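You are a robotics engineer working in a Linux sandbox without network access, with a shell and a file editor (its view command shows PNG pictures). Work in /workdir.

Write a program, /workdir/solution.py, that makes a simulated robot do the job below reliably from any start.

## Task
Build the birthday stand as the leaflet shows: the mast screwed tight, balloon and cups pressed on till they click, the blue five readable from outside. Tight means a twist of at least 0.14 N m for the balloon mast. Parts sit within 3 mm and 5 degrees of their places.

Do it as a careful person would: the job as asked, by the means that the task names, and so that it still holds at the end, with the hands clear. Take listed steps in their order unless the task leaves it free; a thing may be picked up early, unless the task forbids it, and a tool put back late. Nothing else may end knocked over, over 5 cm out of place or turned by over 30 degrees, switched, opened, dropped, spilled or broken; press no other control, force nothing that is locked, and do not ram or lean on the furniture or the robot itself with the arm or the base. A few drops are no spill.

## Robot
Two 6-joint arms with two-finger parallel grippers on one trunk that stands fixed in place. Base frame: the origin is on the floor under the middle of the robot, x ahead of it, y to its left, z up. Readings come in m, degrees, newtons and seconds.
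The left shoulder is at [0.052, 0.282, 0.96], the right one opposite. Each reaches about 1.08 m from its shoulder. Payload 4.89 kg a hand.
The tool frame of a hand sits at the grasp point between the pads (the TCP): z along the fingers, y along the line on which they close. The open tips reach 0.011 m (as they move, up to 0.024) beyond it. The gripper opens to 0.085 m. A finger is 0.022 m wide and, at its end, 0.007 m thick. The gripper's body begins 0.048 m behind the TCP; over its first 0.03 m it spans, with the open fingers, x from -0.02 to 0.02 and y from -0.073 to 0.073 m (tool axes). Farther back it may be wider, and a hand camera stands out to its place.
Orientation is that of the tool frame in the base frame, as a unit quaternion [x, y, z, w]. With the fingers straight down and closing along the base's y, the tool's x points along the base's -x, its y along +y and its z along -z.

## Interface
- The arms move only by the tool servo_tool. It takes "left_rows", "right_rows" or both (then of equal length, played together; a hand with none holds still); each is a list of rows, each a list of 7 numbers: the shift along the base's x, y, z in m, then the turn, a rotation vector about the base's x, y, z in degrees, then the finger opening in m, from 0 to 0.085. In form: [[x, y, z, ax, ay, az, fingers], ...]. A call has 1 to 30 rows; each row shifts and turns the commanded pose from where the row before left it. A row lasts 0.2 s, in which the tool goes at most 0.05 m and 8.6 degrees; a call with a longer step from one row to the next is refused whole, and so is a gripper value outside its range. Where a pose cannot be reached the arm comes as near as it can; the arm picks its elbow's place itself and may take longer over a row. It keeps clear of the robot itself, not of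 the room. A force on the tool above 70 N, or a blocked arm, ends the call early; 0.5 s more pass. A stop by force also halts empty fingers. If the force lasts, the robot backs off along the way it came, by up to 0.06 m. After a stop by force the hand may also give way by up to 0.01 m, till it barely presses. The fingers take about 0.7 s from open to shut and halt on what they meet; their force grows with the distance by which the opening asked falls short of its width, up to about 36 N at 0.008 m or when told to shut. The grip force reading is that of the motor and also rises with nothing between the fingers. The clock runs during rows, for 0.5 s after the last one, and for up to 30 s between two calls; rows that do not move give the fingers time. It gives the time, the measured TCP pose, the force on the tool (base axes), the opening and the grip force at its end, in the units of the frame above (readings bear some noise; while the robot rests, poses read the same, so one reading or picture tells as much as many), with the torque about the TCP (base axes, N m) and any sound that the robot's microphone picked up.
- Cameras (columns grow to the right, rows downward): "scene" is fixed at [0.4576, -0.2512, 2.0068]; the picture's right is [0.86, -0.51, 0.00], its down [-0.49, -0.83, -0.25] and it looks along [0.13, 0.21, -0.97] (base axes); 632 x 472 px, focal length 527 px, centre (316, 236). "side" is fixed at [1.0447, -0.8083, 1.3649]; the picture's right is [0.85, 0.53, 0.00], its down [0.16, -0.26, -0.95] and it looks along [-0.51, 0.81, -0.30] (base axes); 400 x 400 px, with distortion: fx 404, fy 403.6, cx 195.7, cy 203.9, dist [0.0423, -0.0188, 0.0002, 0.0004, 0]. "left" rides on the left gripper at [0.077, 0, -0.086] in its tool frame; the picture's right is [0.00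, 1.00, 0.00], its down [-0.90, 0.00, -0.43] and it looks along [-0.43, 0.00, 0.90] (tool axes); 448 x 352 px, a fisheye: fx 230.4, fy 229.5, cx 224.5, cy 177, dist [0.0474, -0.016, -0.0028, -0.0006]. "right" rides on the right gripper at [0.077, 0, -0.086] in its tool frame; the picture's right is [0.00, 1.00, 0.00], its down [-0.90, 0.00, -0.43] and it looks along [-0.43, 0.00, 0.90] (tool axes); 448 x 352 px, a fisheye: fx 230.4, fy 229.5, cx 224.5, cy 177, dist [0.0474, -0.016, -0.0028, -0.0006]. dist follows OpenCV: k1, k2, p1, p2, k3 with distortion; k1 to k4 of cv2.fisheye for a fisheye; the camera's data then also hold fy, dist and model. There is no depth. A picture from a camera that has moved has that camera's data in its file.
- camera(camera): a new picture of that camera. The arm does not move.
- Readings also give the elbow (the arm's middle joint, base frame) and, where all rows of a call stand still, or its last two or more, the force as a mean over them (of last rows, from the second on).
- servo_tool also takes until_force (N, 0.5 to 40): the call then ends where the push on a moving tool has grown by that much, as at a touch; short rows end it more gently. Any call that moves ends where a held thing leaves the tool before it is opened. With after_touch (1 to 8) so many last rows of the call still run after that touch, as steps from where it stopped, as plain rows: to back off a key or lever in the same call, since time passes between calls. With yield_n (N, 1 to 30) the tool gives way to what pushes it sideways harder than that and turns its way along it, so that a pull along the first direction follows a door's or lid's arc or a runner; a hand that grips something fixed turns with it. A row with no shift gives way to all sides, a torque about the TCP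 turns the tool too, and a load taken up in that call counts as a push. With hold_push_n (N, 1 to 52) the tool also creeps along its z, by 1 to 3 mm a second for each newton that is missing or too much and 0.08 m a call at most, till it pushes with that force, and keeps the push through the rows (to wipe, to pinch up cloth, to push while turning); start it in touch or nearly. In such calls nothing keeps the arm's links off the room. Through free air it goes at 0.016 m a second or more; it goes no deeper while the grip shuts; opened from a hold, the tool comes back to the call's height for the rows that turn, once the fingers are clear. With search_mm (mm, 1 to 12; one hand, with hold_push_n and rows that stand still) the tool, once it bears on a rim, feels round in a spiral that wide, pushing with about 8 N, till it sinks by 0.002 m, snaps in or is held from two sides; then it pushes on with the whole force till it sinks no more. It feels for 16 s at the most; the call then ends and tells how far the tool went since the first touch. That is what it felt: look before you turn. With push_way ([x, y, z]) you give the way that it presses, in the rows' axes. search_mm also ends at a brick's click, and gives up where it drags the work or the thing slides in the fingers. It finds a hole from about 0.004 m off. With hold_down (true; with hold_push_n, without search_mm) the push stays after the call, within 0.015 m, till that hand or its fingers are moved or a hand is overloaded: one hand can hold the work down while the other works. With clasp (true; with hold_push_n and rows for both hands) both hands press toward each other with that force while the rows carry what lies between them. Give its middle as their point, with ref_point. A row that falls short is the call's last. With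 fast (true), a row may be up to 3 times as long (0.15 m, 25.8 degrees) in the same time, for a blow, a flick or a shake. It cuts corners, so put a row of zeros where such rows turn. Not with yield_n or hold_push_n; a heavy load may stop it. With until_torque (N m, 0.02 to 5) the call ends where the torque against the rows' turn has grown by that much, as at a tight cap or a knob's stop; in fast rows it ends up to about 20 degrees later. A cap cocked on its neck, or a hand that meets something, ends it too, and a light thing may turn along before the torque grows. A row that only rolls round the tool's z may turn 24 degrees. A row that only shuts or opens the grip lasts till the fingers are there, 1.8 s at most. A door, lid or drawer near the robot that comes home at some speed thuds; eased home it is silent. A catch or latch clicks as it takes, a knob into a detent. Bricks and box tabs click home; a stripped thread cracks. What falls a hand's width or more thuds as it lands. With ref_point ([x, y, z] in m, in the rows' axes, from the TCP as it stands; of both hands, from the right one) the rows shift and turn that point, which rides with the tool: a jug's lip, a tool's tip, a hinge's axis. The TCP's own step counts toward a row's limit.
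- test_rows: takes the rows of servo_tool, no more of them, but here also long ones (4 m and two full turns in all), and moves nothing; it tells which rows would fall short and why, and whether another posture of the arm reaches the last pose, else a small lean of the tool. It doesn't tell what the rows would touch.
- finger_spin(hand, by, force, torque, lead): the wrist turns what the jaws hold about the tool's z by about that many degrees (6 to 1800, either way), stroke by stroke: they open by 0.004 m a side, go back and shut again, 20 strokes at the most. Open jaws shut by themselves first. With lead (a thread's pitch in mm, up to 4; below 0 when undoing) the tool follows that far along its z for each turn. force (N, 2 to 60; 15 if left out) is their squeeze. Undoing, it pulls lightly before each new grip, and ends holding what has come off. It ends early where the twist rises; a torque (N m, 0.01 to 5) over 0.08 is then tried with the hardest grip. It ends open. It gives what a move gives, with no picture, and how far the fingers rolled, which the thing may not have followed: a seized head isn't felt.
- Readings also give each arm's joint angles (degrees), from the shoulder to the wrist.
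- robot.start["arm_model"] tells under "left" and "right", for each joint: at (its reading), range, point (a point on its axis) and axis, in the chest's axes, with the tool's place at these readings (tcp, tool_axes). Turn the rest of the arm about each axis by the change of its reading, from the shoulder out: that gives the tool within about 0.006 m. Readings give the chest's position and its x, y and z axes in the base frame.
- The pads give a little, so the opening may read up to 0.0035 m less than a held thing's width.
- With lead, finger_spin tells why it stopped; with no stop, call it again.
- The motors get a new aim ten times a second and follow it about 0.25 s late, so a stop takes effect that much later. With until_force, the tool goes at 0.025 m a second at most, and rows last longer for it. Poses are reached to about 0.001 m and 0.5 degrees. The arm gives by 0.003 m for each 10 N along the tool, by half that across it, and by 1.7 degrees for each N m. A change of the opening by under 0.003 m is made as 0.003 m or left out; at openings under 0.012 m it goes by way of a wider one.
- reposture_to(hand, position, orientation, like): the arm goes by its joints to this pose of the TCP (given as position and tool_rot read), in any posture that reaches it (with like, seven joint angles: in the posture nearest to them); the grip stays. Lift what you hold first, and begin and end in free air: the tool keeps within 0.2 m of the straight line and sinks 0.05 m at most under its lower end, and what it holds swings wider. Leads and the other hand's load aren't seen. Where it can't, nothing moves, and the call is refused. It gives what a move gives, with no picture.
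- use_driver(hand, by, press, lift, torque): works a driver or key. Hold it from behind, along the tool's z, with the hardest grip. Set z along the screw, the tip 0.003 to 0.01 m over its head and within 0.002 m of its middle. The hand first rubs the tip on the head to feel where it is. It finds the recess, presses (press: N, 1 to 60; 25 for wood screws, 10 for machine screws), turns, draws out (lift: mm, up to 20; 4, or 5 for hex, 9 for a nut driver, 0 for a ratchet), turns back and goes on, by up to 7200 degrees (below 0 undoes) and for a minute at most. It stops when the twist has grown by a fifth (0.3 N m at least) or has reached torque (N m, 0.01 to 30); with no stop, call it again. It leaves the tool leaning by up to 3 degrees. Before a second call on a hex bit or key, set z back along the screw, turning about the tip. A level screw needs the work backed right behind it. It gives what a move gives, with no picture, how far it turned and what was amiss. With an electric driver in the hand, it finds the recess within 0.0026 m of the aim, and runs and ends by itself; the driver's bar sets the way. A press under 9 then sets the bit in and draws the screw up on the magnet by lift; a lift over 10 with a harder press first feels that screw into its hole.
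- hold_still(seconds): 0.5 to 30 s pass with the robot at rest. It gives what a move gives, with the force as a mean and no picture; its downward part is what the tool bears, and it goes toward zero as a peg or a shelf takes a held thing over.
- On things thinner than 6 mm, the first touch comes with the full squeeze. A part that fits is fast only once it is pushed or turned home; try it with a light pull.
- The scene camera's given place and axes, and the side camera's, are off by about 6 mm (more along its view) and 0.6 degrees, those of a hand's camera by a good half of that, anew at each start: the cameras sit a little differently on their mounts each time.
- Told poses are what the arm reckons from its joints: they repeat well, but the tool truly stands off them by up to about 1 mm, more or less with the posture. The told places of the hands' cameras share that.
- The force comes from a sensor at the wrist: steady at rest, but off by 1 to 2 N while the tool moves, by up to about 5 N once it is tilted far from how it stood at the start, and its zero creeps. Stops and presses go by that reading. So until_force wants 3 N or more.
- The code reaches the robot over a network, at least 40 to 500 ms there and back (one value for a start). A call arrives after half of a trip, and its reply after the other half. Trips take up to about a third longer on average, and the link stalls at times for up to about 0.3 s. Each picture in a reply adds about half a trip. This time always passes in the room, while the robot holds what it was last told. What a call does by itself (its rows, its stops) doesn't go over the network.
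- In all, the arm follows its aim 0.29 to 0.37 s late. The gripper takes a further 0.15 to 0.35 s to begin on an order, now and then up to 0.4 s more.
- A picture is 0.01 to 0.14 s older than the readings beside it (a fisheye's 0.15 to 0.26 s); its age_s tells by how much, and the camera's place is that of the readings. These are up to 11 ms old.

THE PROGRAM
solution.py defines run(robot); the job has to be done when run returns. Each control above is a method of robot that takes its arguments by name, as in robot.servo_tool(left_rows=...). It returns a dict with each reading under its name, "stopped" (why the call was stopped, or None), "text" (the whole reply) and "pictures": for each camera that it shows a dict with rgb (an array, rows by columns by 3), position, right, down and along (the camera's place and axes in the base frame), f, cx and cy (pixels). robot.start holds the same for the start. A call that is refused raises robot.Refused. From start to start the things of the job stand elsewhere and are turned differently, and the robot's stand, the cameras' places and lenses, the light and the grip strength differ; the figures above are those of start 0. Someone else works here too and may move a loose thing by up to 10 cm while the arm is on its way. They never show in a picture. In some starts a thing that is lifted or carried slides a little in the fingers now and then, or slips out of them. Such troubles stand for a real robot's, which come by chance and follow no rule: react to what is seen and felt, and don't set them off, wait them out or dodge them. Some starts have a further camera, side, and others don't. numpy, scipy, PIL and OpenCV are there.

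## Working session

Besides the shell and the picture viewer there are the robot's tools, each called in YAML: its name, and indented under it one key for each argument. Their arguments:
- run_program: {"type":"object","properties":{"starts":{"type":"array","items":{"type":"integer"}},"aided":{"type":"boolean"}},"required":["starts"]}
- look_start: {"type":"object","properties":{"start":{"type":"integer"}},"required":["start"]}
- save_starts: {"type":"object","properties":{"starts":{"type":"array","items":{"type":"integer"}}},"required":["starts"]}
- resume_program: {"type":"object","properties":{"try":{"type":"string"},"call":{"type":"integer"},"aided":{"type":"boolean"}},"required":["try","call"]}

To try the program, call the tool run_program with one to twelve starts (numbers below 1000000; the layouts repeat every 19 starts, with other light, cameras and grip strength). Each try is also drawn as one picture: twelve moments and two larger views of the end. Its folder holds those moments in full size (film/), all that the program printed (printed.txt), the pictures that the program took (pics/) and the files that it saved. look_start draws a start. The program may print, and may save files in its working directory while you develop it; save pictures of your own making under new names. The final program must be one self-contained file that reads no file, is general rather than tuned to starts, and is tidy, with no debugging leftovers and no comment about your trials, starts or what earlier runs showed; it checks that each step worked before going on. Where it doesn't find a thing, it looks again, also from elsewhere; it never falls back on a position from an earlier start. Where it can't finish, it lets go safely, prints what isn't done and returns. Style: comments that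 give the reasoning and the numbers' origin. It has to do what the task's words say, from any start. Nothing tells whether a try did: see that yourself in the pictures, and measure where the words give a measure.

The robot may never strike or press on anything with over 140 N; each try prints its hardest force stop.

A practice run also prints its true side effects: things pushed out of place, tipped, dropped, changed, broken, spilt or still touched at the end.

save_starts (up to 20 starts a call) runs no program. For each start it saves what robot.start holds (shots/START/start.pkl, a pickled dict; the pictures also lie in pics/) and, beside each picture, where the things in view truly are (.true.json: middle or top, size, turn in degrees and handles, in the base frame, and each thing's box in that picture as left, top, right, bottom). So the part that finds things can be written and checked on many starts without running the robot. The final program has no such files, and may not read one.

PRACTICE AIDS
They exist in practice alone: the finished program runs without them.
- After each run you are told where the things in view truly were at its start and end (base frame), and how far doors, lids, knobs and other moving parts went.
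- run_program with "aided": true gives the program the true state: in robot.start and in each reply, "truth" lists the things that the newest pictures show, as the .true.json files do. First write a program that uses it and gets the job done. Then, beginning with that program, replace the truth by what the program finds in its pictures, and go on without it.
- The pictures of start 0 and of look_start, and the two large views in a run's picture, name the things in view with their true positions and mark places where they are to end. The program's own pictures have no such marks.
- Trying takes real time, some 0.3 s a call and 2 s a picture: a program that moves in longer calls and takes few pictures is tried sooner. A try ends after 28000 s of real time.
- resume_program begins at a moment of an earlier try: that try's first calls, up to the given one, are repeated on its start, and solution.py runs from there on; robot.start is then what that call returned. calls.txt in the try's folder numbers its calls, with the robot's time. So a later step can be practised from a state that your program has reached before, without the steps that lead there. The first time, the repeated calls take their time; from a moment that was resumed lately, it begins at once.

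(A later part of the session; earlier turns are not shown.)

```bash
cd /workdir && cat src/h_plan.py src/c_kit.py
```

```text
# ---------------------------------------------------------------------------------------------
# Choosing grips, hand-overs and viewpoints. Costs are on one scale, where 1 is a mild drawback.
# ---------------------------------------------------------------------------------------------

BACK_OFF = 55 * MM                          # the straight way into and out of a grip
LIFT = 30 * MM                              # takes any part out of its hole in a rack
SHOVE = 35 * MM                             # makes room beside a part for an open finger and its links
HOVER = 32 * MM                             # this far over its seat, a held part leaves the seat in view
MARGINS = {20 * MM: 0.0, 10 * MM: 0.7}      # by how much the open fingers exceed the part, and the cost
RELEASE = 10 * MM                           # by how much they open to let go
HAND_OVER_COST = 4.0
SHIFTING_COST = 12.0                        # of taking a part only to lay it where it can be taken properly

COMPASS = turn('z', np.arange(0, 360, 30))
ATTITUDES = np.concatenate([COMPASS] + [(COMPASS[:, None] @ turn('y', lean) @ COMPASS).reshape(-1, 4, 4)
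                                        for lean in (20, 40, 60, 80)]) @ DOWN


@dataclass
class Option:
    """A pose for a hand, with what it costs."""
    cost: float
    hand: str
    tool: np.ndarray = None
    opening: float = 0.0
    grip: Grip = None


def cheapest(options):
    return min(options, key=lambda option: option.cost)


def backed(tool, distance):
    return tool @ pose((0, 0, -distance))


def raised(tool, height):
    return pose(height * UP) @ tool


def tilt(tool):
    return angle(z_axis(tool), -UP)


def hovering(tool, kind):
    """From the tool's pose with a part at home, its pose for a look at both the part and the seat."""
    away = 15 * MM * unit(tool[..., :3, 0] * [1, 1, 0])
    return pose((kind.entry - kind.seat + HOVER) * UP - away) @ tool


def strain(hand, tools):
    """The cost of the postures alone: infinite out of reach, and rising toward the joints' limits."""
    slack = joints_for(hand, tools)[1]
    return np.where(slack > 0, (tilt(tools) / 45) ** 2 + 1.5 * ramp(slack, 20, 0) ** 2, np.inf)


def aversion(tools, table):
    """The cost of going about a thing in nearly the way that has just failed."""
    return sum(2 * ramp(swing(tools, failed), 50, 0) * (length(origin(tools - failed)) < 0.1) for failed in table.shunned)


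def crowding(shape, tools, table, wanted=15 * MM):
    """The cost of how near the arm comes to things; infinite if it may touch them."""
    points, pads = shape.at(joints_for(shape.hand, tools)[0])
    beside = gaps(points, pads, table.obstacles(), wanted)
    below = np.minimum(gaps(points, pads, table.boards(), wanted),
                       (points[..., 2] - pads).min(-1) - table.level + table.leeway / 2)
    cost = 4 * ramp(beside, wanted, 0) ** 2 + ramp(below, wanted / 4, 0)
    return np.where((beside > wanted / 15) & (below > wanted / 30), cost, np.inf)


def best_way(shape, ways, table):
    """Of several ways, each a stack of poses that begins with the grip, the cheapest as an Option."""
    costs = strain(shape.hand, ways).max(-1) + aversion(ways[:, 0], table)
    best = Option(np.inf, shape.hand)
    for index in np.argsort(costs):
        if costs[index] >= best.cost:
            break
        cost = costs[index] + crowding(shape, ways[index], table).max()
        if cost < best.cost:
            best = Option(cost, shape.hand, ways[index, 0])
    return best


def nearest(tools, tool):
    """Of like poses, those within 20 degrees of an earlier choice, if there is one."""
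    return tools if tool is None else tools[swing(tools, tool) < max(20, swing(tools, tool).min() + 1)]


def way_to_take(table, part, hand, grip, like=None):
    tools = nearest(part.pose @ part.kind.twins @ grip.approach, like)
    tools = tools[tilt(tools) < 62]
    best = Option(np.inf, hand)
    if not len(tools) or (grip.skew and part.pose[2, 2] > 0.5):
        return best
    ways = np.stack([backed(tools, d) for d in np.linspace(0, BACK_OFF, 4)] + [raised(tools, LIFT)], 1)
    for margin, penalty in MARGINS.items():
        opening = grip.width + margin + 32 * MM * np.tan(np.radians(abs(grip.skew)))    # a slanting pad is 32 mm long
        if best.cost > penalty + strain(hand, ways).max(-1).min():
            found = best_way(Shape(hand, [grip.width, opening]), ways, table.without(part))
            best = cheapest([best, Option(found.cost + penalty + grip.cost, hand, found.tool, opening, grip)])
    return best


def way_to_place(table, goal, hand, held, width, like=None):
    """How a hand sets a part home, given the part's pose in the tool frame."""
    kind = goal.kind
    tools = nearest(table.stand @ goal.pose @ kind.twins @ inverse(held), like)
    if tilt(tools[0]) > kind.lean + (0 if like is None else 8):     # a measured hold is never quite the planned one
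        return Option(np.inf, hand)
    ways = np.stack([tools, backed(tools, BACK_OFF / 2), backed(tools, BACK_OFF),
                     raised(tools, kind.entry - kind.seat + 5 * MM), hovering(tools, kind)], 1)
    return best_way(Shape(hand, [width, width + RELEASE]), ways, table)


def ways_to_place(table, goal, hand):
    """For each grip that serves to place the part, how the hand would do it; the cheapest first."""
    options = []
    for grip in goal.kind.grips:
        way = way_to_place(table, goal, hand, inverse(grip.tool), grip.width)
        options.append(Option(way.cost + grip.cost, hand, way.tool, grip=grip))
    return sorted((option for option in options if option.cost < np.inf), key=lambda option: option.cost)


def way_to_press(table, goal, hand):
    """How the shut fingertips come down on top of a part at its place; leaning, they touch with an edge."""
    turns = ANY_WAY if goal.kind.round else turn('z', [0, 180])     # the tips' width goes along a figure's top
    tips = np.array([turn('x', lean) @ pose((0, 5.5 * MM * np.sign(lean), 0)) for lean in range(-30, 31, 10)])
    top = table.stand @ goal.pose @ pose(goal.kind.skin[:, 2].max() * UP)
    tools = backed((top @ turns[:, None] @ tips).reshape(-1, 4, 4) @ DOWN, fingertip(0))
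    return best_way(Shape(hand, [0]), np.stack([tools, raised(tools, LIFT)], 1), table.without(goal))


def way_to_shove(table, part):
    """How shut fingertips push a part into the open: an Option for where they come down, and their shift."""
    rest, skin = table.without(part), carry(part.pose, part.kind.skin)
    attitudes = (ANY_WAY[:, None, None] @ turn('y', [10, 20, 30, 40])[:, None] @ COMPASS).reshape(-1, 4, 4) @ DOWN
    moves = []
    for ahead in circle(1, 24):
        room = gaps(skin + np.linspace(0, SHOVE, 4)[:, None, None] * ahead + 3 * MM * UP, 0,
                    rest.boards() + rest.obstacles(), 0.06)
        if room.min() > min(room[0], 0) - 2 * MM:
            moves.append((100 * room[-1] + 100 * min(table.inland(part.middle + SHOVE * ahead), 0.04), ahead))
    best, best_shift = Option(np.inf, HANDS[0]), None
    for gain, ahead in sorted(moves, key=lambda move: -move[0]):
        offsets = (skin - part.middle) * [1, 1, 0]
        behind = -(offsets @ ahead)[length(np.cross(offsets, ahead)) < 12 * MM].min()
        tips = np.r_[(part.middle - (behind + 16 * MM) * ahead)[:2], skin[:, 2].min() + 8 * MM]
        tools, shift = backed(pose(tips) @ attitudes, fingertip(0)), (SHOVE + 8 * MM) * ahead
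        if -gain < best.cost and gaps(tips[None], 8 * MM, rest.boards() + rest.obstacles()) > 0:
            for shape in (Shape(hand, [0]) for hand in HANDS):
                able = tools[strain(shape.hand, pose(shift) @ tools) < np.inf]
                way = best_way(shape, np.stack([able, raised(able, LIFT)], 1), table)
                if way.cost - gain < best.cost and crowding(shape, pose(shift) @ way.tool, rest) < np.inf:
                    best, best_shift = Option(way.cost - gain, way.hand, way.tool), shift
    return best, best_shift


def way_to_put_down(table, hand, load, width):
    """How a hand lays its load on the table, at a free spot near the stand."""
    kind, middle = load.kind, origin(table.stand)
    spots = np.concatenate([circle(radius, 24) for radius in (0.16, 0.2, 0.25)]) + middle - STAND_HEIGHT * UP
    room = (gaps(spots[:, None], kind.radius, table.boards() + table.obstacles(), 0.05)
            + np.minimum(table.inland(spots), 0.04) - 0.1 * length(spots - middle))
    rests = [resting(kind, turn('z', a) @ rest, spots[room.argmax()], table.ground).pose
             for rest in kind.rests[:2] for a in range(0, 360, 30)]
    tools = (np.array(rests)[:, None] @ kind.twins @ inverse(load.pose)).reshape(-1, 4, 4)
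    tools = raised(tools[tilt(tools) < 62], 3 * MM)
    return best_way(Shape(hand, [width, width + RELEASE]), np.stack([tools, raised(tools, LIFT), backed(tools, BACK_OFF)], 1), table)


def way_to_pass(table, giver, load, width, grip):
    """Where two hands meet so that the taker gets `grip` on the giver's load: an Option for each, or None."""
    taker, opening = OTHER[giver], grip.width + 16 * MM
    shapes = Shape(giver, [width, width + RELEASE], load), Shape(taker, [grip.width, opening])
    # First the grippers alone: the taker comes in, then the giver opens and draws back.
    relative = load.pose @ load.kind.twins @ grip.tool
    giving = [block.at(pose((0, 0, -d))) for w, d in ((width, 0), (width + RELEASE, 0), (width + RELEASE, 0.02))
              for block in gripper_blocks(w)]
    room = np.min([gaps(carry(backed(relative, d), shapes[1].points), shapes[1].pads, giving, 0.01)
                   for d in (0, 0.02)], axis=0)
    chosen = np.argsort(-room)[:4]
    chosen = chosen[room[chosen] > 2 * MM]
    if not len(chosen):
        return None
    # Then the arms, low and well inland, so that a part that slips out stays on the table.
    spots = origin(table.stand) + np.concatenate([np.r_[[h * UP], circle(0.08, 6, h), circle(0.16, 10, h)]
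                                                  for h in (0.05, 0.1, 0.16, 0.22)])
    risks = 10 * (spots[:, 2] - table.level) + 3 * ramp(table.inland(spots), 0.1, 0)
    risks[gaps(spots[:, None], 0, table.obstacles(), 0.1) < 0.08] = np.inf
    gives = (pose(spots)[:, None] @ ATTITUDES).reshape(-1, 4, 4)
    costs = (strain(giver, gives) + strain(giver, backed(gives, BACK_OFF))) / 2 + np.repeat(risks, len(ATTITUDES))
    gives, costs = gives[costs < np.inf], costs[costs < np.inf]
    takes = gives[:, None] @ relative[chosen]
    costs = (costs[:, None] + np.maximum(strain(taker, takes), strain(taker, backed(takes, BACK_OFF)))
             + 2 * ramp(room[chosen], 0.01, 0))
    for index, twin in zip(*np.unravel_index(np.argsort(costs, axis=None)[:400], costs.shape)):
        give, take = gives[index], takes[index, twin]
        if costs[index, twin] == np.inf:
            break
        if all(crowding(shape, np.array([tool, backed(tool, BACK_OFF)]), table, wanted=0.03).max() < 1
               for shape, tool in zip(shapes, (give, take))) and arms_apart(shapes, (give, take)):
            return (Option(costs[index, twin], giver, give), Option(costs[index, twin], taker, take, opening, grip))
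    return None


def arms_apart(shapes, tools):
    """Whether each arm and hand keeps well off the other arm's links."""
    postures = [joints_for(shape.hand, tool)[0] for shape, tool in zip(shapes, tools)]
    return all(gaps(*shapes[a].at(postures[a]), [rod(*r) for r in arm_at(shapes[b].hand, postures[b])[1]]) > 0.025
               for a, b in ((0, 1), (1, 0)))


def plan_hand_over(table, goal, giver, load, width, placings=None):
    """The cheapest hand-over after which the other hand can place the load: Options for both, or None."""
    for placing in (ways_to_place(table, goal, OTHER[giver]) if placings is None else placings)[:8]:
        meeting = way_to_pass(table, giver, load, width, placing.grip)
        if meeting:
            meeting[0].cost += placing.cost
            return meeting
    return None


def plan_taking(table, part, goal, hands=HANDS):
    """The best way to take a part, counting in what it then costs to get it home."""
    table = table.without(part)
    placings = {hand: ways_to_place(table, goal, hand) for hand in HANDS}
    best = Option(np.inf, hands[0])
    for placing in sorted((p for hand in hands for p in placings[hand]), key=lambda p: p.cost):
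        if placing.cost < best.cost:
            way = way_to_take(table, part, placing.hand, placing.grip)
            way.cost += placing.cost - placing.grip.cost
            best = cheapest([best, way])
    if best.cost > HAND_OVER_COST + 2:
        ways = [way_to_take(table, part, hand, grip) for hand in hands for grip in part.kind.grips]
        for way in sorted(ways, key=lambda way: way.cost):
            if way.cost + HAND_OVER_COST + 2 < best.cost:
                meeting = plan_hand_over(table, goal, way.hand, Part(part.kind, inverse(way.grip.tool)),
                                         way.grip.width, placings[OTHER[way.hand]])
                way.cost += HAND_OVER_COST + (meeting[0].cost / 2 if meeting else SHIFTING_COST)
                best = cheapest([best, way])
    return best


def looking_along(sights):
    """A measure for `viewpoint` that favours any of some directions of sight."""
    return lambda tools, sight: angle(sight[:, None], sights).min(1) / 20


def slanting(headings, dip):
    """Directions of sight, dipping below the level."""
    return (turn('z', headings) @ turn('y', dip))[..., :3, 0]


def viewpoint(table, shape, point, distance, misfit, subject=None):
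    """A tool pose from which the hand's camera has a free view of a point.

    misfit(tools, sights) tells how far each falls short of the kind of view that is wanted.
    """
    attitudes = ATTITUDES[tilt(ATTITUDES) < 65]
    tools, costs = [], []
    for farther, higher in itertools.product((1, 1.25, 1.6), (0, 16)):      # the point may be higher in the picture
        spot = origin(HAND_CAMERA @ turn('x', higher) @ pose((0, 0, farther * distance)))
        tools.append(pose(point) @ attitudes @ pose(-spot))
        costs.append(np.full(len(attitudes), 3 * (farther - 1) + higher / 32))
    tools = np.concatenate(tools)
    eyes = origin(tools @ HAND_CAMERA)
    costs = (np.concatenate(costs) + strain(shape.hand, tools) / 2 + misfit(tools, point - eyes) ** 2
             + aversion(tools, table))
    best, obstacles = Option(np.inf, shape.hand), table.without(subject).obstacles() + table.boards()
    for index in np.argsort(costs):
        if costs[index] >= best.cost:
            break
        cost = costs[index] + 3 * ramp(gaps(np.linspace(point, eyes[index], 16)[2:], 0, obstacles), 0.02, 0.005)
        if cost < best.cost:
            cost += crowding(shape, tools[index], table, wanted=0.04)
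            best = cheapest([best, Option(cost, shape.hand, tools[index])])
    if best.tool is None:
        raise Setback(f'the {shape.hand} camera cannot get a view of {np.round(point, 2)}')
    return best.tool

# ---------------------------------------------------------------------------------------------
# The kit. Sizes are in mm, measured in close pictures; each part's frame has its origin at the
# foot and z up the part as it stands when mounted.
# ---------------------------------------------------------------------------------------------

PAD_HALF = 11                               # half the width of a finger pad, mm


@dataclass(eq=False)
class Grip:
    tool: np.ndarray                        # the TCP in the part's frame
    width: float
    cost: float                             # 0 for the surest hold
    skew: float = 0.0                       # by this much the shutting fingers turn a lying part into line

    @property
    def approach(self):
        """The TCP in the part's frame before the fingers shut."""
        pivot = pose(carry(self.tool, (0, 0, fingertip(self.width))) * UP)
        return pivot @ turn('x', self.skew) @ inverse(pivot) @ self.tool


def grips_at(width, pitch, past, height, cost, sides):
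    """Grips with the fingertips `past` the part's axis at `height`, the tool pitched from coaxial.

    The camera may be on either side of the tool, and the tool may come from each of `sides`.
    """
    tips = pose((past * MM, 0, height * MM)) @ turn('y', -pitch) @ DOWN
    grips = []
    for tool in tips @ pose((0, 0, -fingertip(width * MM))) @ turn('z', [0, 180]):
        end_on = ramp(angle(origin(tool @ HAND_CAMERA) - origin(tips), UP), 30, 10)     # the part hides its own foot
        grips += [Grip(turn('z', side) @ tool, width * MM, cost + end_on) for side in sides]
    return grips


def corner_grips(width, stop, pitches, bites=(PAD_HALF,), cost=0.0, sides=(0,)):
    """Grips whose pads go no further along the part than `stop` and pass its axis by `bite`."""
    grips = []
    for pitch, bite in itertools.product(pitches, bites):
        sine, cosine = np.sin(np.radians(pitch)), np.cos(np.radians(pitch))
        grips += grips_at(width, pitch, bite - PAD_HALF * abs(cosine), stop + np.copysign(PAD_HALF * sine, cosine),
                          cost + (PAD_HALF - bite) / 8, sides)
    return grips


def centre_grips(width, height, pitches, depths, cost=0.0):
    """Grips on a bulge at `height`, with the fingertips `depth` beyond its middle."""
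    grips = []
    for pitch, depth in itertools.product(pitches, depths):
        sine, cosine = np.sin(np.radians(pitch)), np.cos(np.radians(pitch))
        grips += grips_at(width, pitch, depth * sine, height - depth * cosine, cost + ((max(depths) - depth) / 4.5) ** 2, (0,))
    return grips


def end_grips(size, past):
    """Grips on the two ends of a part, for one that lies with its side against something."""
    tools = pose((past * MM, 0, size / 2 * MM)) @ turn('y', -90) @ DOWN @ pose((0, 0, -fingertip(size * MM)))
    return [Grip(tool, size * MM, 3.0) for tool in tools @ turn('z', [90, -90])]


def askew(grips):
    """The same grips for a part that lies so that the hand cannot turn square to it."""
    return [Grip(grip.tool, grip.width, grip.cost + abs(skew) / 5, skew) for grip in grips for skew in (-34, -17, 17, 34)]


def turned(*profiles):
    """Convex pieces of a lathed part, each from a list of (height, radius)."""
    return [np.concatenate([circle(r, 20, z) for z, r in profile]) * MM for profile in profiles]


def sawn(*outlines):
    """Convex pieces of a figure cut from 12 mm board, each from a list of (x, height)."""
    return [np.array([(x, y, z) for x, z in outline for y in (-6, 6)]) * MM for outline in outlines]


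def arc(x, z, radius, degrees):
    return [(x + radius * np.cos(a), z + radius * np.sin(a)) for a in np.radians(degrees)]


@dataclass(eq=False)
class Kind:
    name: str
    pieces: list                            # the coloured body as convex pieces, for pictures
    blocks: list                            # the whole part as a few solids, for clearance
    twins: np.ndarray                       # turns about z that leave the part the same
    rests: list                             # the ways it can stand or lie, the usual one first
    grips: list = ()
    seat: float = 0.0                       # height of its foot over the stand's top when home
    entry: float = 0.0                      # height of its foot when it first meets its seat
    lean: float = 0.0                       # most that the tool may lean from upright while placing
    bare: list = ()                         # pieces of bare wood, which only show by their edges

    def __post_init__(self):
        self.body = np.concatenate(self.pieces)
        self.skin = np.concatenate([block.skin(7 * MM) for block in self.blocks]) if self.grips else self.body
        self.middle = (self.body.min(0) + self.body.max(0)) / 2
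        self.radius = length(self.body - self.middle).max()
        self.round = len(self.twins) > 2

    def lowest(self, p):
        return carry(p, self.skin)[:, 2].min()


ANY_WAY = turn('z', np.arange(0, 360, 15))
STANDING = np.eye(4)


def figure(name, outlines, half_width, top, twins):
    """A flat figure on a 15 x 12 mm peg. Lying flat, it can only be taken by the peg's sides."""
    peg, body = box((-7.5, -6, 0), (7.5, 6, 20)), box((-half_width, -6, 17), (half_width, 6, top))
    grips = (corner_grips(12, 27, (0, 10, 20, 30, 40), sides=(0, 180))
             + corner_grips(15, 14, (91, 105, 120, 135), (4.5,), 1, sides=(90, 270)))
    return Kind(name, sawn(*outlines), [peg, body], turn('z', twins), [STANDING, turn('x', 90), turn('x', -90)],
                grips, -15 * MM, 0, 42, [peg.corners()])


MAST = Kind('mast', turned([(0, 17), (14.5, 17), (28, 7.2)], [(28, 7.2), (101, 7.2)]),
            [drum(17, 0, 17), drum(12, 17, 26), drum(7, 26, 101), drum(4, 101, 112)], ANY_WAY,
            [turn('y', 97), STANDING],
            corner_grips(13.6, 74, (0,)) + corner_grips(13.6, 33, (45, 60, 75, 90), (9, 6.5, 4))
            + corner_grips(13.6, 55, (105, 120, 135), (9, 6.5, 4))
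            + askew(corner_grips(13.6, 35, (45, 60), (5,)) + corner_grips(13.6, 55, (120, 135), (5,)))
            + centre_grips(34, 7, (60, 90, 120, 140), (9,), 2), 0, 12 * MM, 1)
BALLOON = Kind('balloon', turned([(0, 11.5), (2, 11.5), (5, 7)],
                                 [(5, 7), (8, 10.5), (15, 16), (22, 19), (31.5, 20.7), (40, 19), (46, 15.5), (51, 9.5), (54, 2)]),
               [drum(11.5, 0, 10), drum(16, 10, 49), drum(20, 22, 40), drum(8, 49, 54)], ANY_WAY,
               [turn('y', 79), STANDING],
               centre_grips(41, 31.5, np.arange(0, 136, 15), (13, 10, 7))
               + askew(centre_grips(41, 31.5, (45, 75, 105), (11,))) + end_grips(54, 10), 100 * MM, 112 * MM, 91)
CUP = Kind('cup', turned([(0, 7.5), (13, 7.5)], [(13, 14), (16.4, 16.6)], [(16, 9.5), (30.5, 9.6)]),
           [drum(7.5, 0, 13), drum(16, 13, 16.4), drum(9.5, 16.4, 30.5)], ANY_WAY,
           [STANDING, turn('y', 58), turn('y', 115), turn('y', 180)],
           corner_grips(19, 18, (0, 10, 20, 30)) + corner_grips(19, 22, (0,), cost=0.7)
           + corner_grips(19, 18, (45, 60, 75, 89), (11, 7), 1)
           + corner_grips(15, 11, (100, 120, 140, 160, 180), (11, 7), 1), -14 * MM, 0, 31)
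CANDLE = Kind('candle', turned([(0, 6.5), (80, 6.5), (92, 2.3)]), [drum(6.5, 0, 92)], ANY_WAY,
              [STANDING, turn('y', 90)],
              corner_grips(13, 50, (0, 10, 20, 30, 45)) + corner_grips(13, 46, (30, 45), (4.5,))
              + corner_grips(13, 12, (60, 75, 90), (4.5,)) + corner_grips(13, 34, (105, 120, 135), (4.5,)),
              2 * MM, 16.5 * MM, 46)
STAR = figure('star', [[(0, 35)] + arc(0, 35, 11.5, [a - 36]) + arc(0, 35, 23, [a]) + arc(0, 35, 11.5, [a + 36])
                       for a in range(90, 450, 72)], 22, 58, [0, 180])
HEART = figure('heart', [[(0, 19)] + arc(x, 44.5, 10.7, range(0, 360, 20)) for x in (-10, 10)], 21, 55, [0, 180])
FIVE_STROKE = [(11, 64), (-7.8, 64), (-8, 47.2)] + arc(-0.8, 36.7, 12.1, range(98, -161, -32))     # 7.5 mm wide
FIVE = figure('five', [arc(*a, 3.75, range(0, 360, 45)) + arc(*b, 3.75, range(0, 360, 45))
                       for a, b in zip(FIVE_STROKE, FIVE_STROKE[1:])], 16, 68, [0])


def rack(half_length, half_width):
    board = box((-half_length, -half_width, 0), (half_length, half_width, RACK_HEIGHT / MM))
    return Kind('rack', [board.corners()], [board], turn('z', [0, 180]), [STANDING])


RACK_HEIGHT, RACK_HOLE = 19 * MM, 14 * MM   # a rack's thickness, and the depth of its holes
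RACKS = rack(140, 53), rack(75, 35)
# The leaflet is an A3 sheet leaning back at 60 degrees. Its second solid takes in the prop behind it
# and leaves more room higher up, where an error in the lean tells.
LEAFLET = Kind('leaflet', [box((-210, 0, 0), (210, 300, 0)).at(turn('x', 60)).corners()],
               [block.at(turn('x', 60)) for block in (box((-210, 0, -3), (210, 300, 0)), box((-216, 70, -150), (216, 306, 6)))],
               turn('z', [0]), [STANDING])

# The stand: a disc with a stud in the middle and ten sites on a circle, two of them blank.
# Angles count from the direction in which its lettering reads.
STAND_RADIUS, STAND_HEIGHT, SITE_RADIUS = 115 * MM, 26 * MM, 92 * MM
ROUND_SITES, BLANK_SITES = (18, 90, 162, -126, -54), (-162, -18)
FIGURE_SITES = {STAR: 54, HEART: 126, FIVE: -90}          # as the leaflet's view from above shows


@dataclass(eq=False)
class Part:
    kind: Kind
    pose: np.ndarray                        # in the base frame; on the stand or in a hand, in their frames
    score: float = 1.0
    sunk: float = 0.0                       # so much of its foot is out of sight in a hole

    def blocks(self, frame=STANDING, pad=0.0):
        return [block.at(frame @ self.pose, pad) for block in self.kind.blocks]

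    def pieces(self, frame=STANDING, more=()):
        pieces = [*self.kind.pieces, *more]
        if self.sunk:
            pieces = [np.maximum(piece, [-1, -1, self.sunk]) for piece in pieces if piece[:, 2].max() > self.sunk]
        return [carry(frame @ self.pose, piece) for piece in pieces]

    def shape(self, frame=STANDING):
        return self.pieces(frame, self.kind.bare)

    def moved(self, frame):
        return replace(self, pose=frame @ self.pose)

    @property
    def middle(self):
        return carry(self.pose, self.kind.middle)

    @property
    def upset(self):
        """Whether it does not stand or lie in the way that is usual for its kind."""
        return abs(self.pose[2, 2] - self.kind.rests[0][2, 2]) > 0.3


def site_pose(site):
    """A site in the stand's frame. Its -y axis, and so a figure's front, looks outward."""
    return turn('z', site) @ pose((SITE_RADIUS, 0, 0)) @ turn('z', 90)


def hole_at(site):
    """A hole's mouth, as a flat part in the stand's frame."""
    mouth = circle(7.85 * MM, 20) if site in ROUND_SITES else box((-8, -6.25, 0), (8, 6.25, 0)).corners()
    return Part(Kind('hole', [mouth], [], turn('z', [0]), []), site_pose(site))


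HOLES = [hole_at(site) for site in (*ROUND_SITES, *FIGURE_SITES.values())]


def seated(kind, site=None):
    """A part at home, in the stand's frame."""
    place = STANDING if site is None else site_pose(site)
    return Part(kind, place @ pose((0, 0, kind.seat)), sunk=kind.entry - kind.seat if site is not None else 0.0)


def leaflet_steps():
    """The parts at their places, in the order in which the leaflet has them mounted."""
    return ([seated(MAST), seated(BALLOON)] + [seated(CUP, site) for site in ROUND_SITES]
            + [seated(kind, site) for kind, site in FIGURE_SITES.items()]
            + [seated(CANDLE, site) for site in ROUND_SITES])
```

```bash
cd /workdir && cat src/f_table.py src/g_arms.py
```

```text
# ---------------------------------------------------------------------------------------------
# What is known of the table
# ---------------------------------------------------------------------------------------------

LEAST_SCORE = 0.42                          # real parts overlap their outline by 0.5 to 0.9, stray patches by less
LEAST_FIT = 0.35                            # share of an outline that lies on edges when the fit is right
FRONT_OF_ROBOT = 0.26                       # nearer than this, pictures show the robot's own frame


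class Table:
    """The stand, the leaflet, the racks and the parts, as last seen."""

    def __init__(self, level):
        self.level = level
        self.stand = None                   # pose of the middle of its top
        self.leaflet = None
        self.racks = {}
        self.loose = []
        self.mounted = []                   # in the stand's frame
        self.others = []                    # further solids that a plan has to keep clear of
        self.phantoms = []                  # seen from afar, but not there on a closer look
        self.shunned = []                   # tool poses at which the present step has failed
        self.emptied = []                   # points from which parts were taken
        self.leeway = 0.0                   # so much of the room kept round loose things is waived in a tight spot

    def set_level(self, level):
        """Corrects the table's height. What was placed by the old one has to be seen anew."""
        self.leaflet.pose = pose((level - self.level) * UP) @ self.leaflet.pose
        self.level, self.racks, self.loose = level, {}, []

    def ground(self, kind, p):
        """The height on which a part at about this pose rests, and how deep that is in a rack's hole."""
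        middle = carry(p, kind.middle)
        if kind.grips and self.on_stand(middle):
            return self.level + STAND_HEIGHT, 0.0
        if kind.grips and any(rack.blocks()[0].distance(np.r_[middle[:2], self.level + 0.01]) < 0
                              for rack in self.racks.values()):
            sunk = RACK_HOLE if p[2, 2] > 0.9 else 0.0
            return self.level + RACK_HEIGHT - sunk, sunk
        return self.level, 0.0

    def without(self, *parts):
        """The same record, short of some loose or mounted parts."""
        rest = copy.copy(self)
        rest.loose, rest.mounted = ([p for p in group if p not in parts] for group in (self.loose, self.mounted))
        return rest

    def beside(self, blocks):
        """The same record with some more solids in it."""
        more = copy.copy(self)
        more.others = blocks
        return more

    def of_kind(self, kind):
        return [part for part in self.loose if part.kind is kind]

    def on_stand(self, point):
        return length((point - origin(self.stand))[:2]) < STAND_RADIUS

    def inland(self, points):
        """How far points lie inside the area that is sure to be table, because things stood all round it."""
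        marks = ([block.corners() for block in self.boards()] + [carry(self.leaflet.pose, [[-0.2, 0, 0], [0.2, 0, 0]])]
                 + [point[None] for point in self.emptied])
        edges = ConvexHull(np.concatenate(marks)[:, :2]).equations
        return -(points[..., :2] @ edges[:, :2].T + edges[:, 2]).max(-1)

    def parts(self):
        """Loose and mounted parts in the base frame."""
        return self.loose + [part.moved(self.stand) for part in self.mounted]

    def boards(self):
        """The flat things that parts stand in, over which the fingertips have to work closely."""
        return ([drum(STAND_RADIUS / MM, -STAND_HEIGHT / MM, 0).at(self.stand)]
                + [block for rack in self.racks.values() for block in rack.blocks()])

    def obstacles(self):
        """All else to keep clear of. What only the scene camera has placed is given more room."""
        return ([drum(4, 0, 12).at(self.stand)] + self.leaflet.blocks(pad=6 * MM - self.leeway) + self.others
                + [block for part in self.loose for block in part.blocks(pad=2 * MM - self.leeway)]
                + [block for part in self.mounted for block in part.blocks(self.stand)])

    def hidden(self, view, point):
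        """The pixels in which something nearer may hide a thing at the point."""
        eye = origin(view.pose)
        canvas = view.hidden.copy()
        for part in self.parts():
            if length(part.middle - eye) < length(point - eye):
                view.cover(part.shape(), canvas)
        foot = np.r_[point[:2], self.level + 2 * MM]
        for board in self.boards():         # a thing beside a board is partly hidden from across it
            if board.distance(foot) > 0 > board.distance(np.linspace(foot, eye, 60)).min():
                canvas |= view.showing(board)
        return cv2.dilate(canvas, np.ones((3, 3), np.uint8))

    def region(self, view, middle, radius):
        """The pixels that show the table within a radius of a point."""
        rows, columns = np.indices(view.size)[:, ::2, ::2]
        spots = view.on_level(np.stack([columns, rows], -1), self.level + 0.02)
        inside = (length(spots[..., :2] - middle[:2]) < radius) & (spots[..., 0] > FRONT_OF_ROBOT)
        return cv2.resize(inside.astype(np.uint8), view.size[::-1], interpolation=cv2.INTER_NEAREST) > 0

    def fit_stand(self, view, stand, near=None, level=True):
        """Fits the stand by its empty holes and its parts, those near a point counting most.

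        Gives its pose and how well the edges agree. To a camera that is not yet calibrated it need
        not seem level, nor at its height.
        """
        taken = [origin(part.pose)[:2] for part in self.mounted]
        sightings = []
        for mark in ([hole for hole in HOLES if all(length(origin(hole.pose)[:2] - spot) > 0.01 for spot in taken)]
                     + [part for part in self.mounted if part.kind is not CANDLE]):
            middle = carry(stand, mark.middle)
            weight = 1.0 if near is None else 0.25 + 2 * np.exp(-length(middle - near) / 0.04)
            sightings.append(Sighting(view, mark, self.without(mark).hidden(view, middle), weight))
        free = 1e-4 if level else 1.0
        step, quality = fit_edges(sightings, lambda step: [stand @ nudge(step)] * len(sightings),
                                  np.array([2, 2, 5 * free, 15 * free, 15 * free, 15]) * 1e-3, 7)
        return stand @ nudge(step), quality

    def track_stand(self, view, near=None):
        """Corrects the stand's pose if the picture shows it about where it was; tells whether it does."""
        stand, quality = self.fit_stand(view, self.stand, near)
        if quality > LEAST_FIT:
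            self.stand = stand
        return quality > LEAST_FIT

    def find_stand(self, view, middle, half, heights=(0,)):
        """The stand's pose, sought afresh within `half` of a point and at these offsets in height, or None."""
        guesses = [guess_stand(view, np.r_[middle[:2], self.level + STAND_HEIGHT + h], half) for h in heights]
        fits = [self.fit_stand(view, guess, level=len(heights) == 1) for guess in guesses if guess is not None]
        stand, quality = max(fits, key=lambda fit: fit[1], default=(None, 0.0))
        return stand if quality > LEAST_FIT else None

    def find_leaflet(self, view):
        """Finds the leaflet, unless it still is where it was."""
        if self.leaflet is not None and slide(view, self.leaflet, view.hidden, 3).score > 0.45:
            return
        region = self.region(view, origin(self.stand), 0.6)
        fits = []
        for patch in detect(view, LEAFLET, view.hidden, region, self.ground, self.level, 2):
            # Glare beside it can pull the overlap askew, so its edges choose among the headings.
            for facing in heading(patch.middle - origin(self.stand)) - 90 + np.arange(-60, 61, 10):
                guess = match(view, view.shown['leaflet'], view.hidden, LEAFLET, [turn('z', facing)],
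                              patch.middle, 0.15, self.ground)
                if guess.score > 0.55:
                    fits.append(slide(view, guess, view.hidden, 20))
        self.leaflet = max((fit for fit in fits if fit.score > 0.35), key=lambda fit: fit.score, default=self.leaflet)

    def find_racks(self, view):
        """Seeks each rack under the parts that come in it, or where it last was."""
        hidden = view.cover([piece for part in self.parts() for piece in part.pieces()], view.hidden.copy())
        for kind, tenants in zip(RACKS, ((CANDLE,), (STAR, HEART))):
            seeds = [part.middle for part in self.loose if part.kind in tenants]
            seeds = [self.racks[kind].middle] if kind in self.racks else [np.median(seeds, axis=0)] if seeds else []
            for seed in seeds:
                rough = match_any_way(view, view.shown['rack'], hidden, kind, seed, self.ground)
                if rough.score > 0.55:
                    self.racks[kind] = slide(view, rough, hidden, 4)

    def spot(self, view, kinds, middle, radius, phantoms=(), least=LEAST_SCORE):
        """The loose parts of some kinds in a region of a picture, the surest first."""
        known = [part.moved(self.stand) for part in self.mounted] + [part for part in self.loose if part.kind not in kinds]
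        known = cv2.dilate(view.cover([piece for part in known for piece in part.pieces()], view.hidden.copy()),
                           np.ones((5, 5), np.uint8))
        # The leaflet has the parts printed on it, and the least bit of its edge looks like the mast.
        sheets = [view.showing(self.leaflet.blocks(pad=pad)[0]) for pad in (MM, 12 * MM)]
        region = self.region(view, middle, radius)
        rivals = []
        for kind in kinds:
            hidden = known | sheets[kind is MAST]
            for rough in detect(view, kind, hidden, region, self.ground, self.level, 10):
                if rough.score > 0.3:       # a real part has both the colour and the edges; glare has no edges
                    fit = slide(view, rough, hidden, 3)
                    doubts = sum(other.kind is kind and length(other.middle - fit.middle) < 25 * MM
                                 for other in phantoms)
                    rivals.append(replace(fit, score=np.sqrt(rough.score * fit.score) * 0.6 ** doubts))
        found, claimed = [], np.zeros(view.size, np.uint8)
        for part in sorted(rivals, key=lambda part: -part.score):      # kinds of like colour: the better fit wins
            own = view.cover(part.pieces(), np.zeros(view.size, np.uint8))
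            if part.score > least and (own & claimed).sum() < 0.5 * own.sum():
                found.append(part)
                claimed |= own
        return found

    def note(self, found, wanted):
        """Takes in newly seen parts. Those seen earlier stay until more of their kind are known than there are."""
        earlier = [old for old in self.loose if all(length((old.middle - new.middle)[:2]) > 20 * MM for new in found)]
        self.loose = [part for kind, count in wanted.items()
                      for part in [part for part in found + earlier if part.kind is kind][:count]]


# ---------------------------------------------------------------------------------------------
# Moving the arms
# ---------------------------------------------------------------------------------------------

# Swung outward and high, the arms hide nothing on the table from the scene camera.
PARKED = np.array([-30.0, -15, 75, 60, 90, 0])
# How far a point of the arm or hand moves at most for a turn of each joint, m per radian.
LEVERS = np.array([0.9, 0.9, 0.6, 0.35, 0.25, 0.11])
TRANSIT_GAP = 14 * MM                       # room kept on a long move, where the arm lags and cuts corners
TRANSIT_HEIGHT = 70 * MM                    # clears loose parts even where someone has moved them
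CARRYING_HEIGHT = 42 * MM                   # a load only clears the cups, so that it has not far to fall


def stride(a, b):
    return np.radians(np.abs(a - b)) @ LEVERS


def between(a, b, count):
    """Poses evenly along the straight way from a to b, both included."""
    share = np.linspace(0, 1, count)[:, None]
    spin = Rotation.from_matrix(b[:3, :3] @ a[:3, :3].T).as_rotvec()
    return pose(origin(a) + share * (origin(b) - origin(a)), Rotation.from_rotvec(share * spin).as_matrix() @ a[:3, :3])


def steps_through(poses):
    """The shifts and rotation vectors that lead from each pose to the next."""
    spins = Rotation.from_matrix((poses[1:] @ inverse(poses[:-1]))[:, :3, :3]).as_rotvec(degrees=True)
    return np.c_[np.diff(origin(poses), axis=0), spins]


def leg(hand, a, b, count):
    """Postures from a to b in even joint steps, bent so that the TCP goes straight if the arm can follow that."""
    def straightened(count):
        tools = arm_at(hand, np.linspace(a, b, count))[0]
        return joints_for(hand, pose(np.linspace(*origin(tools[[0, -1]]), count), tools[:, :3, :3]))

    q, slack = straightened(24)
    if slack[1:-1].min() > 0 and np.abs(np.diff([a, *q, b], axis=0)).max() < 20:
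        return straightened(count)[0]
    return np.linspace(a, b, count)


def arm_blocks(hand, q, opening):
    tool, rods = arm_at(hand, q)
    return [rod(*r) for r in rods] + [block.at(tool) for block in gripper_blocks(opening)]


class Shape:
    """One arm as padded points, with its fingers at each of the openings and perhaps a load."""

    def __init__(self, hand, openings, load=None):
        self.hand, self.loaded = hand, load is not None
        points, pads = zip(*(gripper_points(round(opening, 3)) for opening in openings))
        if load is not None:
            points, pads = (*points, carry(load.pose, load.kind.skin)), (*pads, np.zeros(len(load.kind.skin)))
        self.points, unique = np.unique(np.concatenate(points), axis=0, return_index=True)
        self.pads = np.concatenate(pads)[unique]

    def at(self, q):
        tool, rods = arm_at(self.hand, q)
        share = np.linspace(0, 1, 8)[:, None]
        links = [a[..., None, :] + share * (b - a)[..., None, :] for a, b, _ in rods]
        return (np.concatenate([carry(tool, self.points)] + links, -2),
                np.r_[self.pads, np.repeat([radius for _, _, radius in rods], len(share))])


def leg_is_clear(shape, a, b, blocks, table, first, last):
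    """Whether a leg keeps its distance from things and, with a load, stays over the table."""
    q = leg(shape.hand, a, b, int(stride(a, b) / 0.022) + 2)
    points, pads = shape.at(q)
    hand = points[:, :len(shape.points)]
    gone = np.r_[0, np.cumsum(length(np.diff(hand, axis=0)).mean(1))]
    demands = [(hand[..., 2].min(1) - table.level, CARRYING_HEIGHT if shape.loaded else TRANSIT_HEIGHT, 0.5),
               ((points[..., 2] - pads).min(1) - table.level, TRANSIT_GAP, 0.1),
               (gaps(points, pads, blocks), TRANSIT_GAP, 0.1)]
    if shape.loaded:
        demands.append((table.inland(origin(arm_at(shape.hand, q)[0])), -0.03, 0.0))
    for room, wanted, slope in demands:
        # An end of the route may lie closer to things than a long move should; the demand grows from there.
        need = np.full(len(q), wanted)
        if first:
            need = np.minimum(need, room[0] - 1.5 * MM + slope * np.maximum(gone - 0.02, 0))
        if last:
            need = np.minimum(need, room[-1] - 1.5 * MM + slope * np.maximum(gone[-1] - gone - 0.02, 0))
        if (room < need).any():
            return False
    return True


def waypoints(hand, start, goal):
    """Postures that a route may pass: over and behind its ends, and scattered about the direct way."""
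    random, stops, tools = np.random.default_rng(0), [PARKED], []
    for end, other in ((start, goal), (goal, start)):
        tool = arm_at(hand, end)[0]
        ways = [UP * h for h in (0.015, 0.03, 0.06, 0.1, 0.15, 0.22)] + [-z_axis(tool) * h for h in (0.04, 0.09)]
        tools += list(pose(ways) @ tool)
        raised = [end - lift * np.array([0, 1, 0, 1, 0, 0]) for lift in (10, 20, 30)]
        stops += raised + [np.r_[r[:3], other[3:]] for r in raised]
    direct = leg(hand, start, goal, 60)
    tools += list(pose(random.uniform([-0.1, -0.1, 0], [0.1, 0.1, 0.08], (60, 3))) @ arm_at(hand, direct)[0])
    q, slack = joints_for(hand, np.array(tools))
    scatter = random.normal(size=(60, 6)) * [20, 10, 15, 20, 20, 40] - [0, 15, 0, 15, 0, 0]
    return list(np.clip([*stops, *q[slack > 0], *(direct + scatter)], JOINT_LOW, JOINT_HIGH))


def find_route(shape, start, goal, blocks, table):
    """Joint postures to pass on the way to the goal: the shortest chain of clear legs, and with a load a low one."""
    nodes = [start, goal] + waypoints(shape.hand, start, goal)
    heights = origin(arm_at(shape.hand, np.array(nodes))[0])[:, 2]
    tolls = 0.1 + 6 * shape.loaded * np.maximum(heights - heights[:2].max(), 0)    # a stop costs as long as 0.1 m
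    queue, reached = [(0.0, 0.0, [0])], set()
    while queue:
        _, cost, path = heapq.heappop(queue)
        here = nodes[path[-1]]
        if path[-1] in reached or (len(path) > 1 and not leg_is_clear(shape, nodes[path[-2]], here, blocks, table,
                                                                      len(path) == 2, here is goal)):
            continue
        if here is goal:
            return [nodes[i] for i in path[1:]]
        reached.add(path[-1])
        for i in set(range(len(nodes))) - reached:
            further = cost + stride(here, nodes[i]) + tolls[i]
            heapq.heappush(queue, (further + stride(nodes[i], goal), further, path + [i]))
    return None


class Arms:
    """The robot's controls in terms of poses, with what each hand was last told and holds."""

    def __init__(self, robot):
        self.robot = robot
        self.reading = robot.start
        self.order = {hand: min(self.width(hand), 0.085) for hand in HANDS}
        self.load = dict.fromkeys(HANDS)
        self.heard = []
        self.unloaded = 0.0

    def tool(self, hand):
        return pose(self.reading[hand + '_position'], Rotation.from_quat(self.reading[hand + '_tool_rot']).as_matrix())

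    def joints(self, hand):
        q = joints_for(hand, self.tool(hand))[0]
        q[5] += 360 * round((self.reading[hand + '_joint angles'][-1] - q[5]) / 360)    # the wrist may be wound further
        return q

    def width(self, hand):
        return self.reading[hand + '_gripper_width']

    def force(self, hand):
        return np.array(self.reading[hand + '_force'])

    def bearing(self, hand):
        """The upward force on a hand once it has come to rest."""
        self.rest(hand, 3)
        return self.force(hand)[2]

    def blocks(self, hand):
        return arm_blocks(hand, self.joints(hand), self.width(hand))

    def call(self, control, **arguments):
        try:
            self.reading = getattr(self.robot, control)(**arguments)
        except self.robot.Refused as refusal:
            raise Setback(f'{control} was refused: {refusal}') from refusal
        self.heard.append(str(self.reading.get('heard')))
        return self.reading

    def clicked(self):
        return any(word in sound for sound in self.heard for word in ('snap', 'click'))

    def play(self, hand, steps, **options):
        """Runs rows (shift and rotation vector); tells whether they ran to their end."""
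        rows = [[*map(float, step), float(self.order[hand])] for step in steps]
        for first in range(0, len(rows), 30):
            if self.call('servo_tool', **{hand + '_rows': rows[first:first + 30]}, **options)['stopped']:
                return False
        return True

    def rest(self, hand, rows=2, **options):
        return self.play(hand, np.zeros((rows, 6)), **options)

    def set_fingers(self, hand, opening):
        self.order[hand] = opening
        self.rest(hand, 1)

    def follow(self, hand, path, pace, **options):
        """Follows path(count), a list of poses, with as few rows as the pace (m a row) allows."""
        count = 2
        while True:
            rows = steps_through(path(count))
            excess = max(length(rows[:, :3]).max() / pace, length(rows[:, 3:]).max() / 8.3)    # a row may turn 8.6 degrees
            if excess <= 1:
                return self.play(hand, rows, **options)
            count = max(count + 1, int((count - 1) * min(excess, 4)) + 1)

    def line(self, hand, goal, pace=0.02, **options):
        here = self.tool(hand)
        return self.follow(hand, lambda count: between(here, goal, count), pace, **options)

    def shift(self, hand, way, pace=0.02, **options):
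        return self.line(hand, pose(way) @ self.tool(hand), pace, **options)

    def travel(self, hand, goal, table):
        """Moves to the joint posture `goal`, round what is on the table and round the other arm."""
        start = self.joints(hand)
        if stride(start, goal) > 2 * MM:
            shape = Shape(hand, [self.width(hand)], self.load[hand])
            blocks = table.boards() + table.obstacles() if table.leaflet else []
            route = find_route(shape, start, goal, blocks + self.blocks(OTHER[hand]), table)
            if route is None:
                raise Setback(f'no clear way for the {hand} arm')
            pace = 0.025 if shape.loaded else 0.045         # a part that slips out at speed skids a long way
            for stop in route:
                here = self.joints(hand)
                if not self.follow(hand, lambda count: arm_at(hand, leg(hand, here, stop, count))[0], pace):
                    raise Setback(f'the {hand} arm was stopped on its way: {self.reading["stopped"]}')
```

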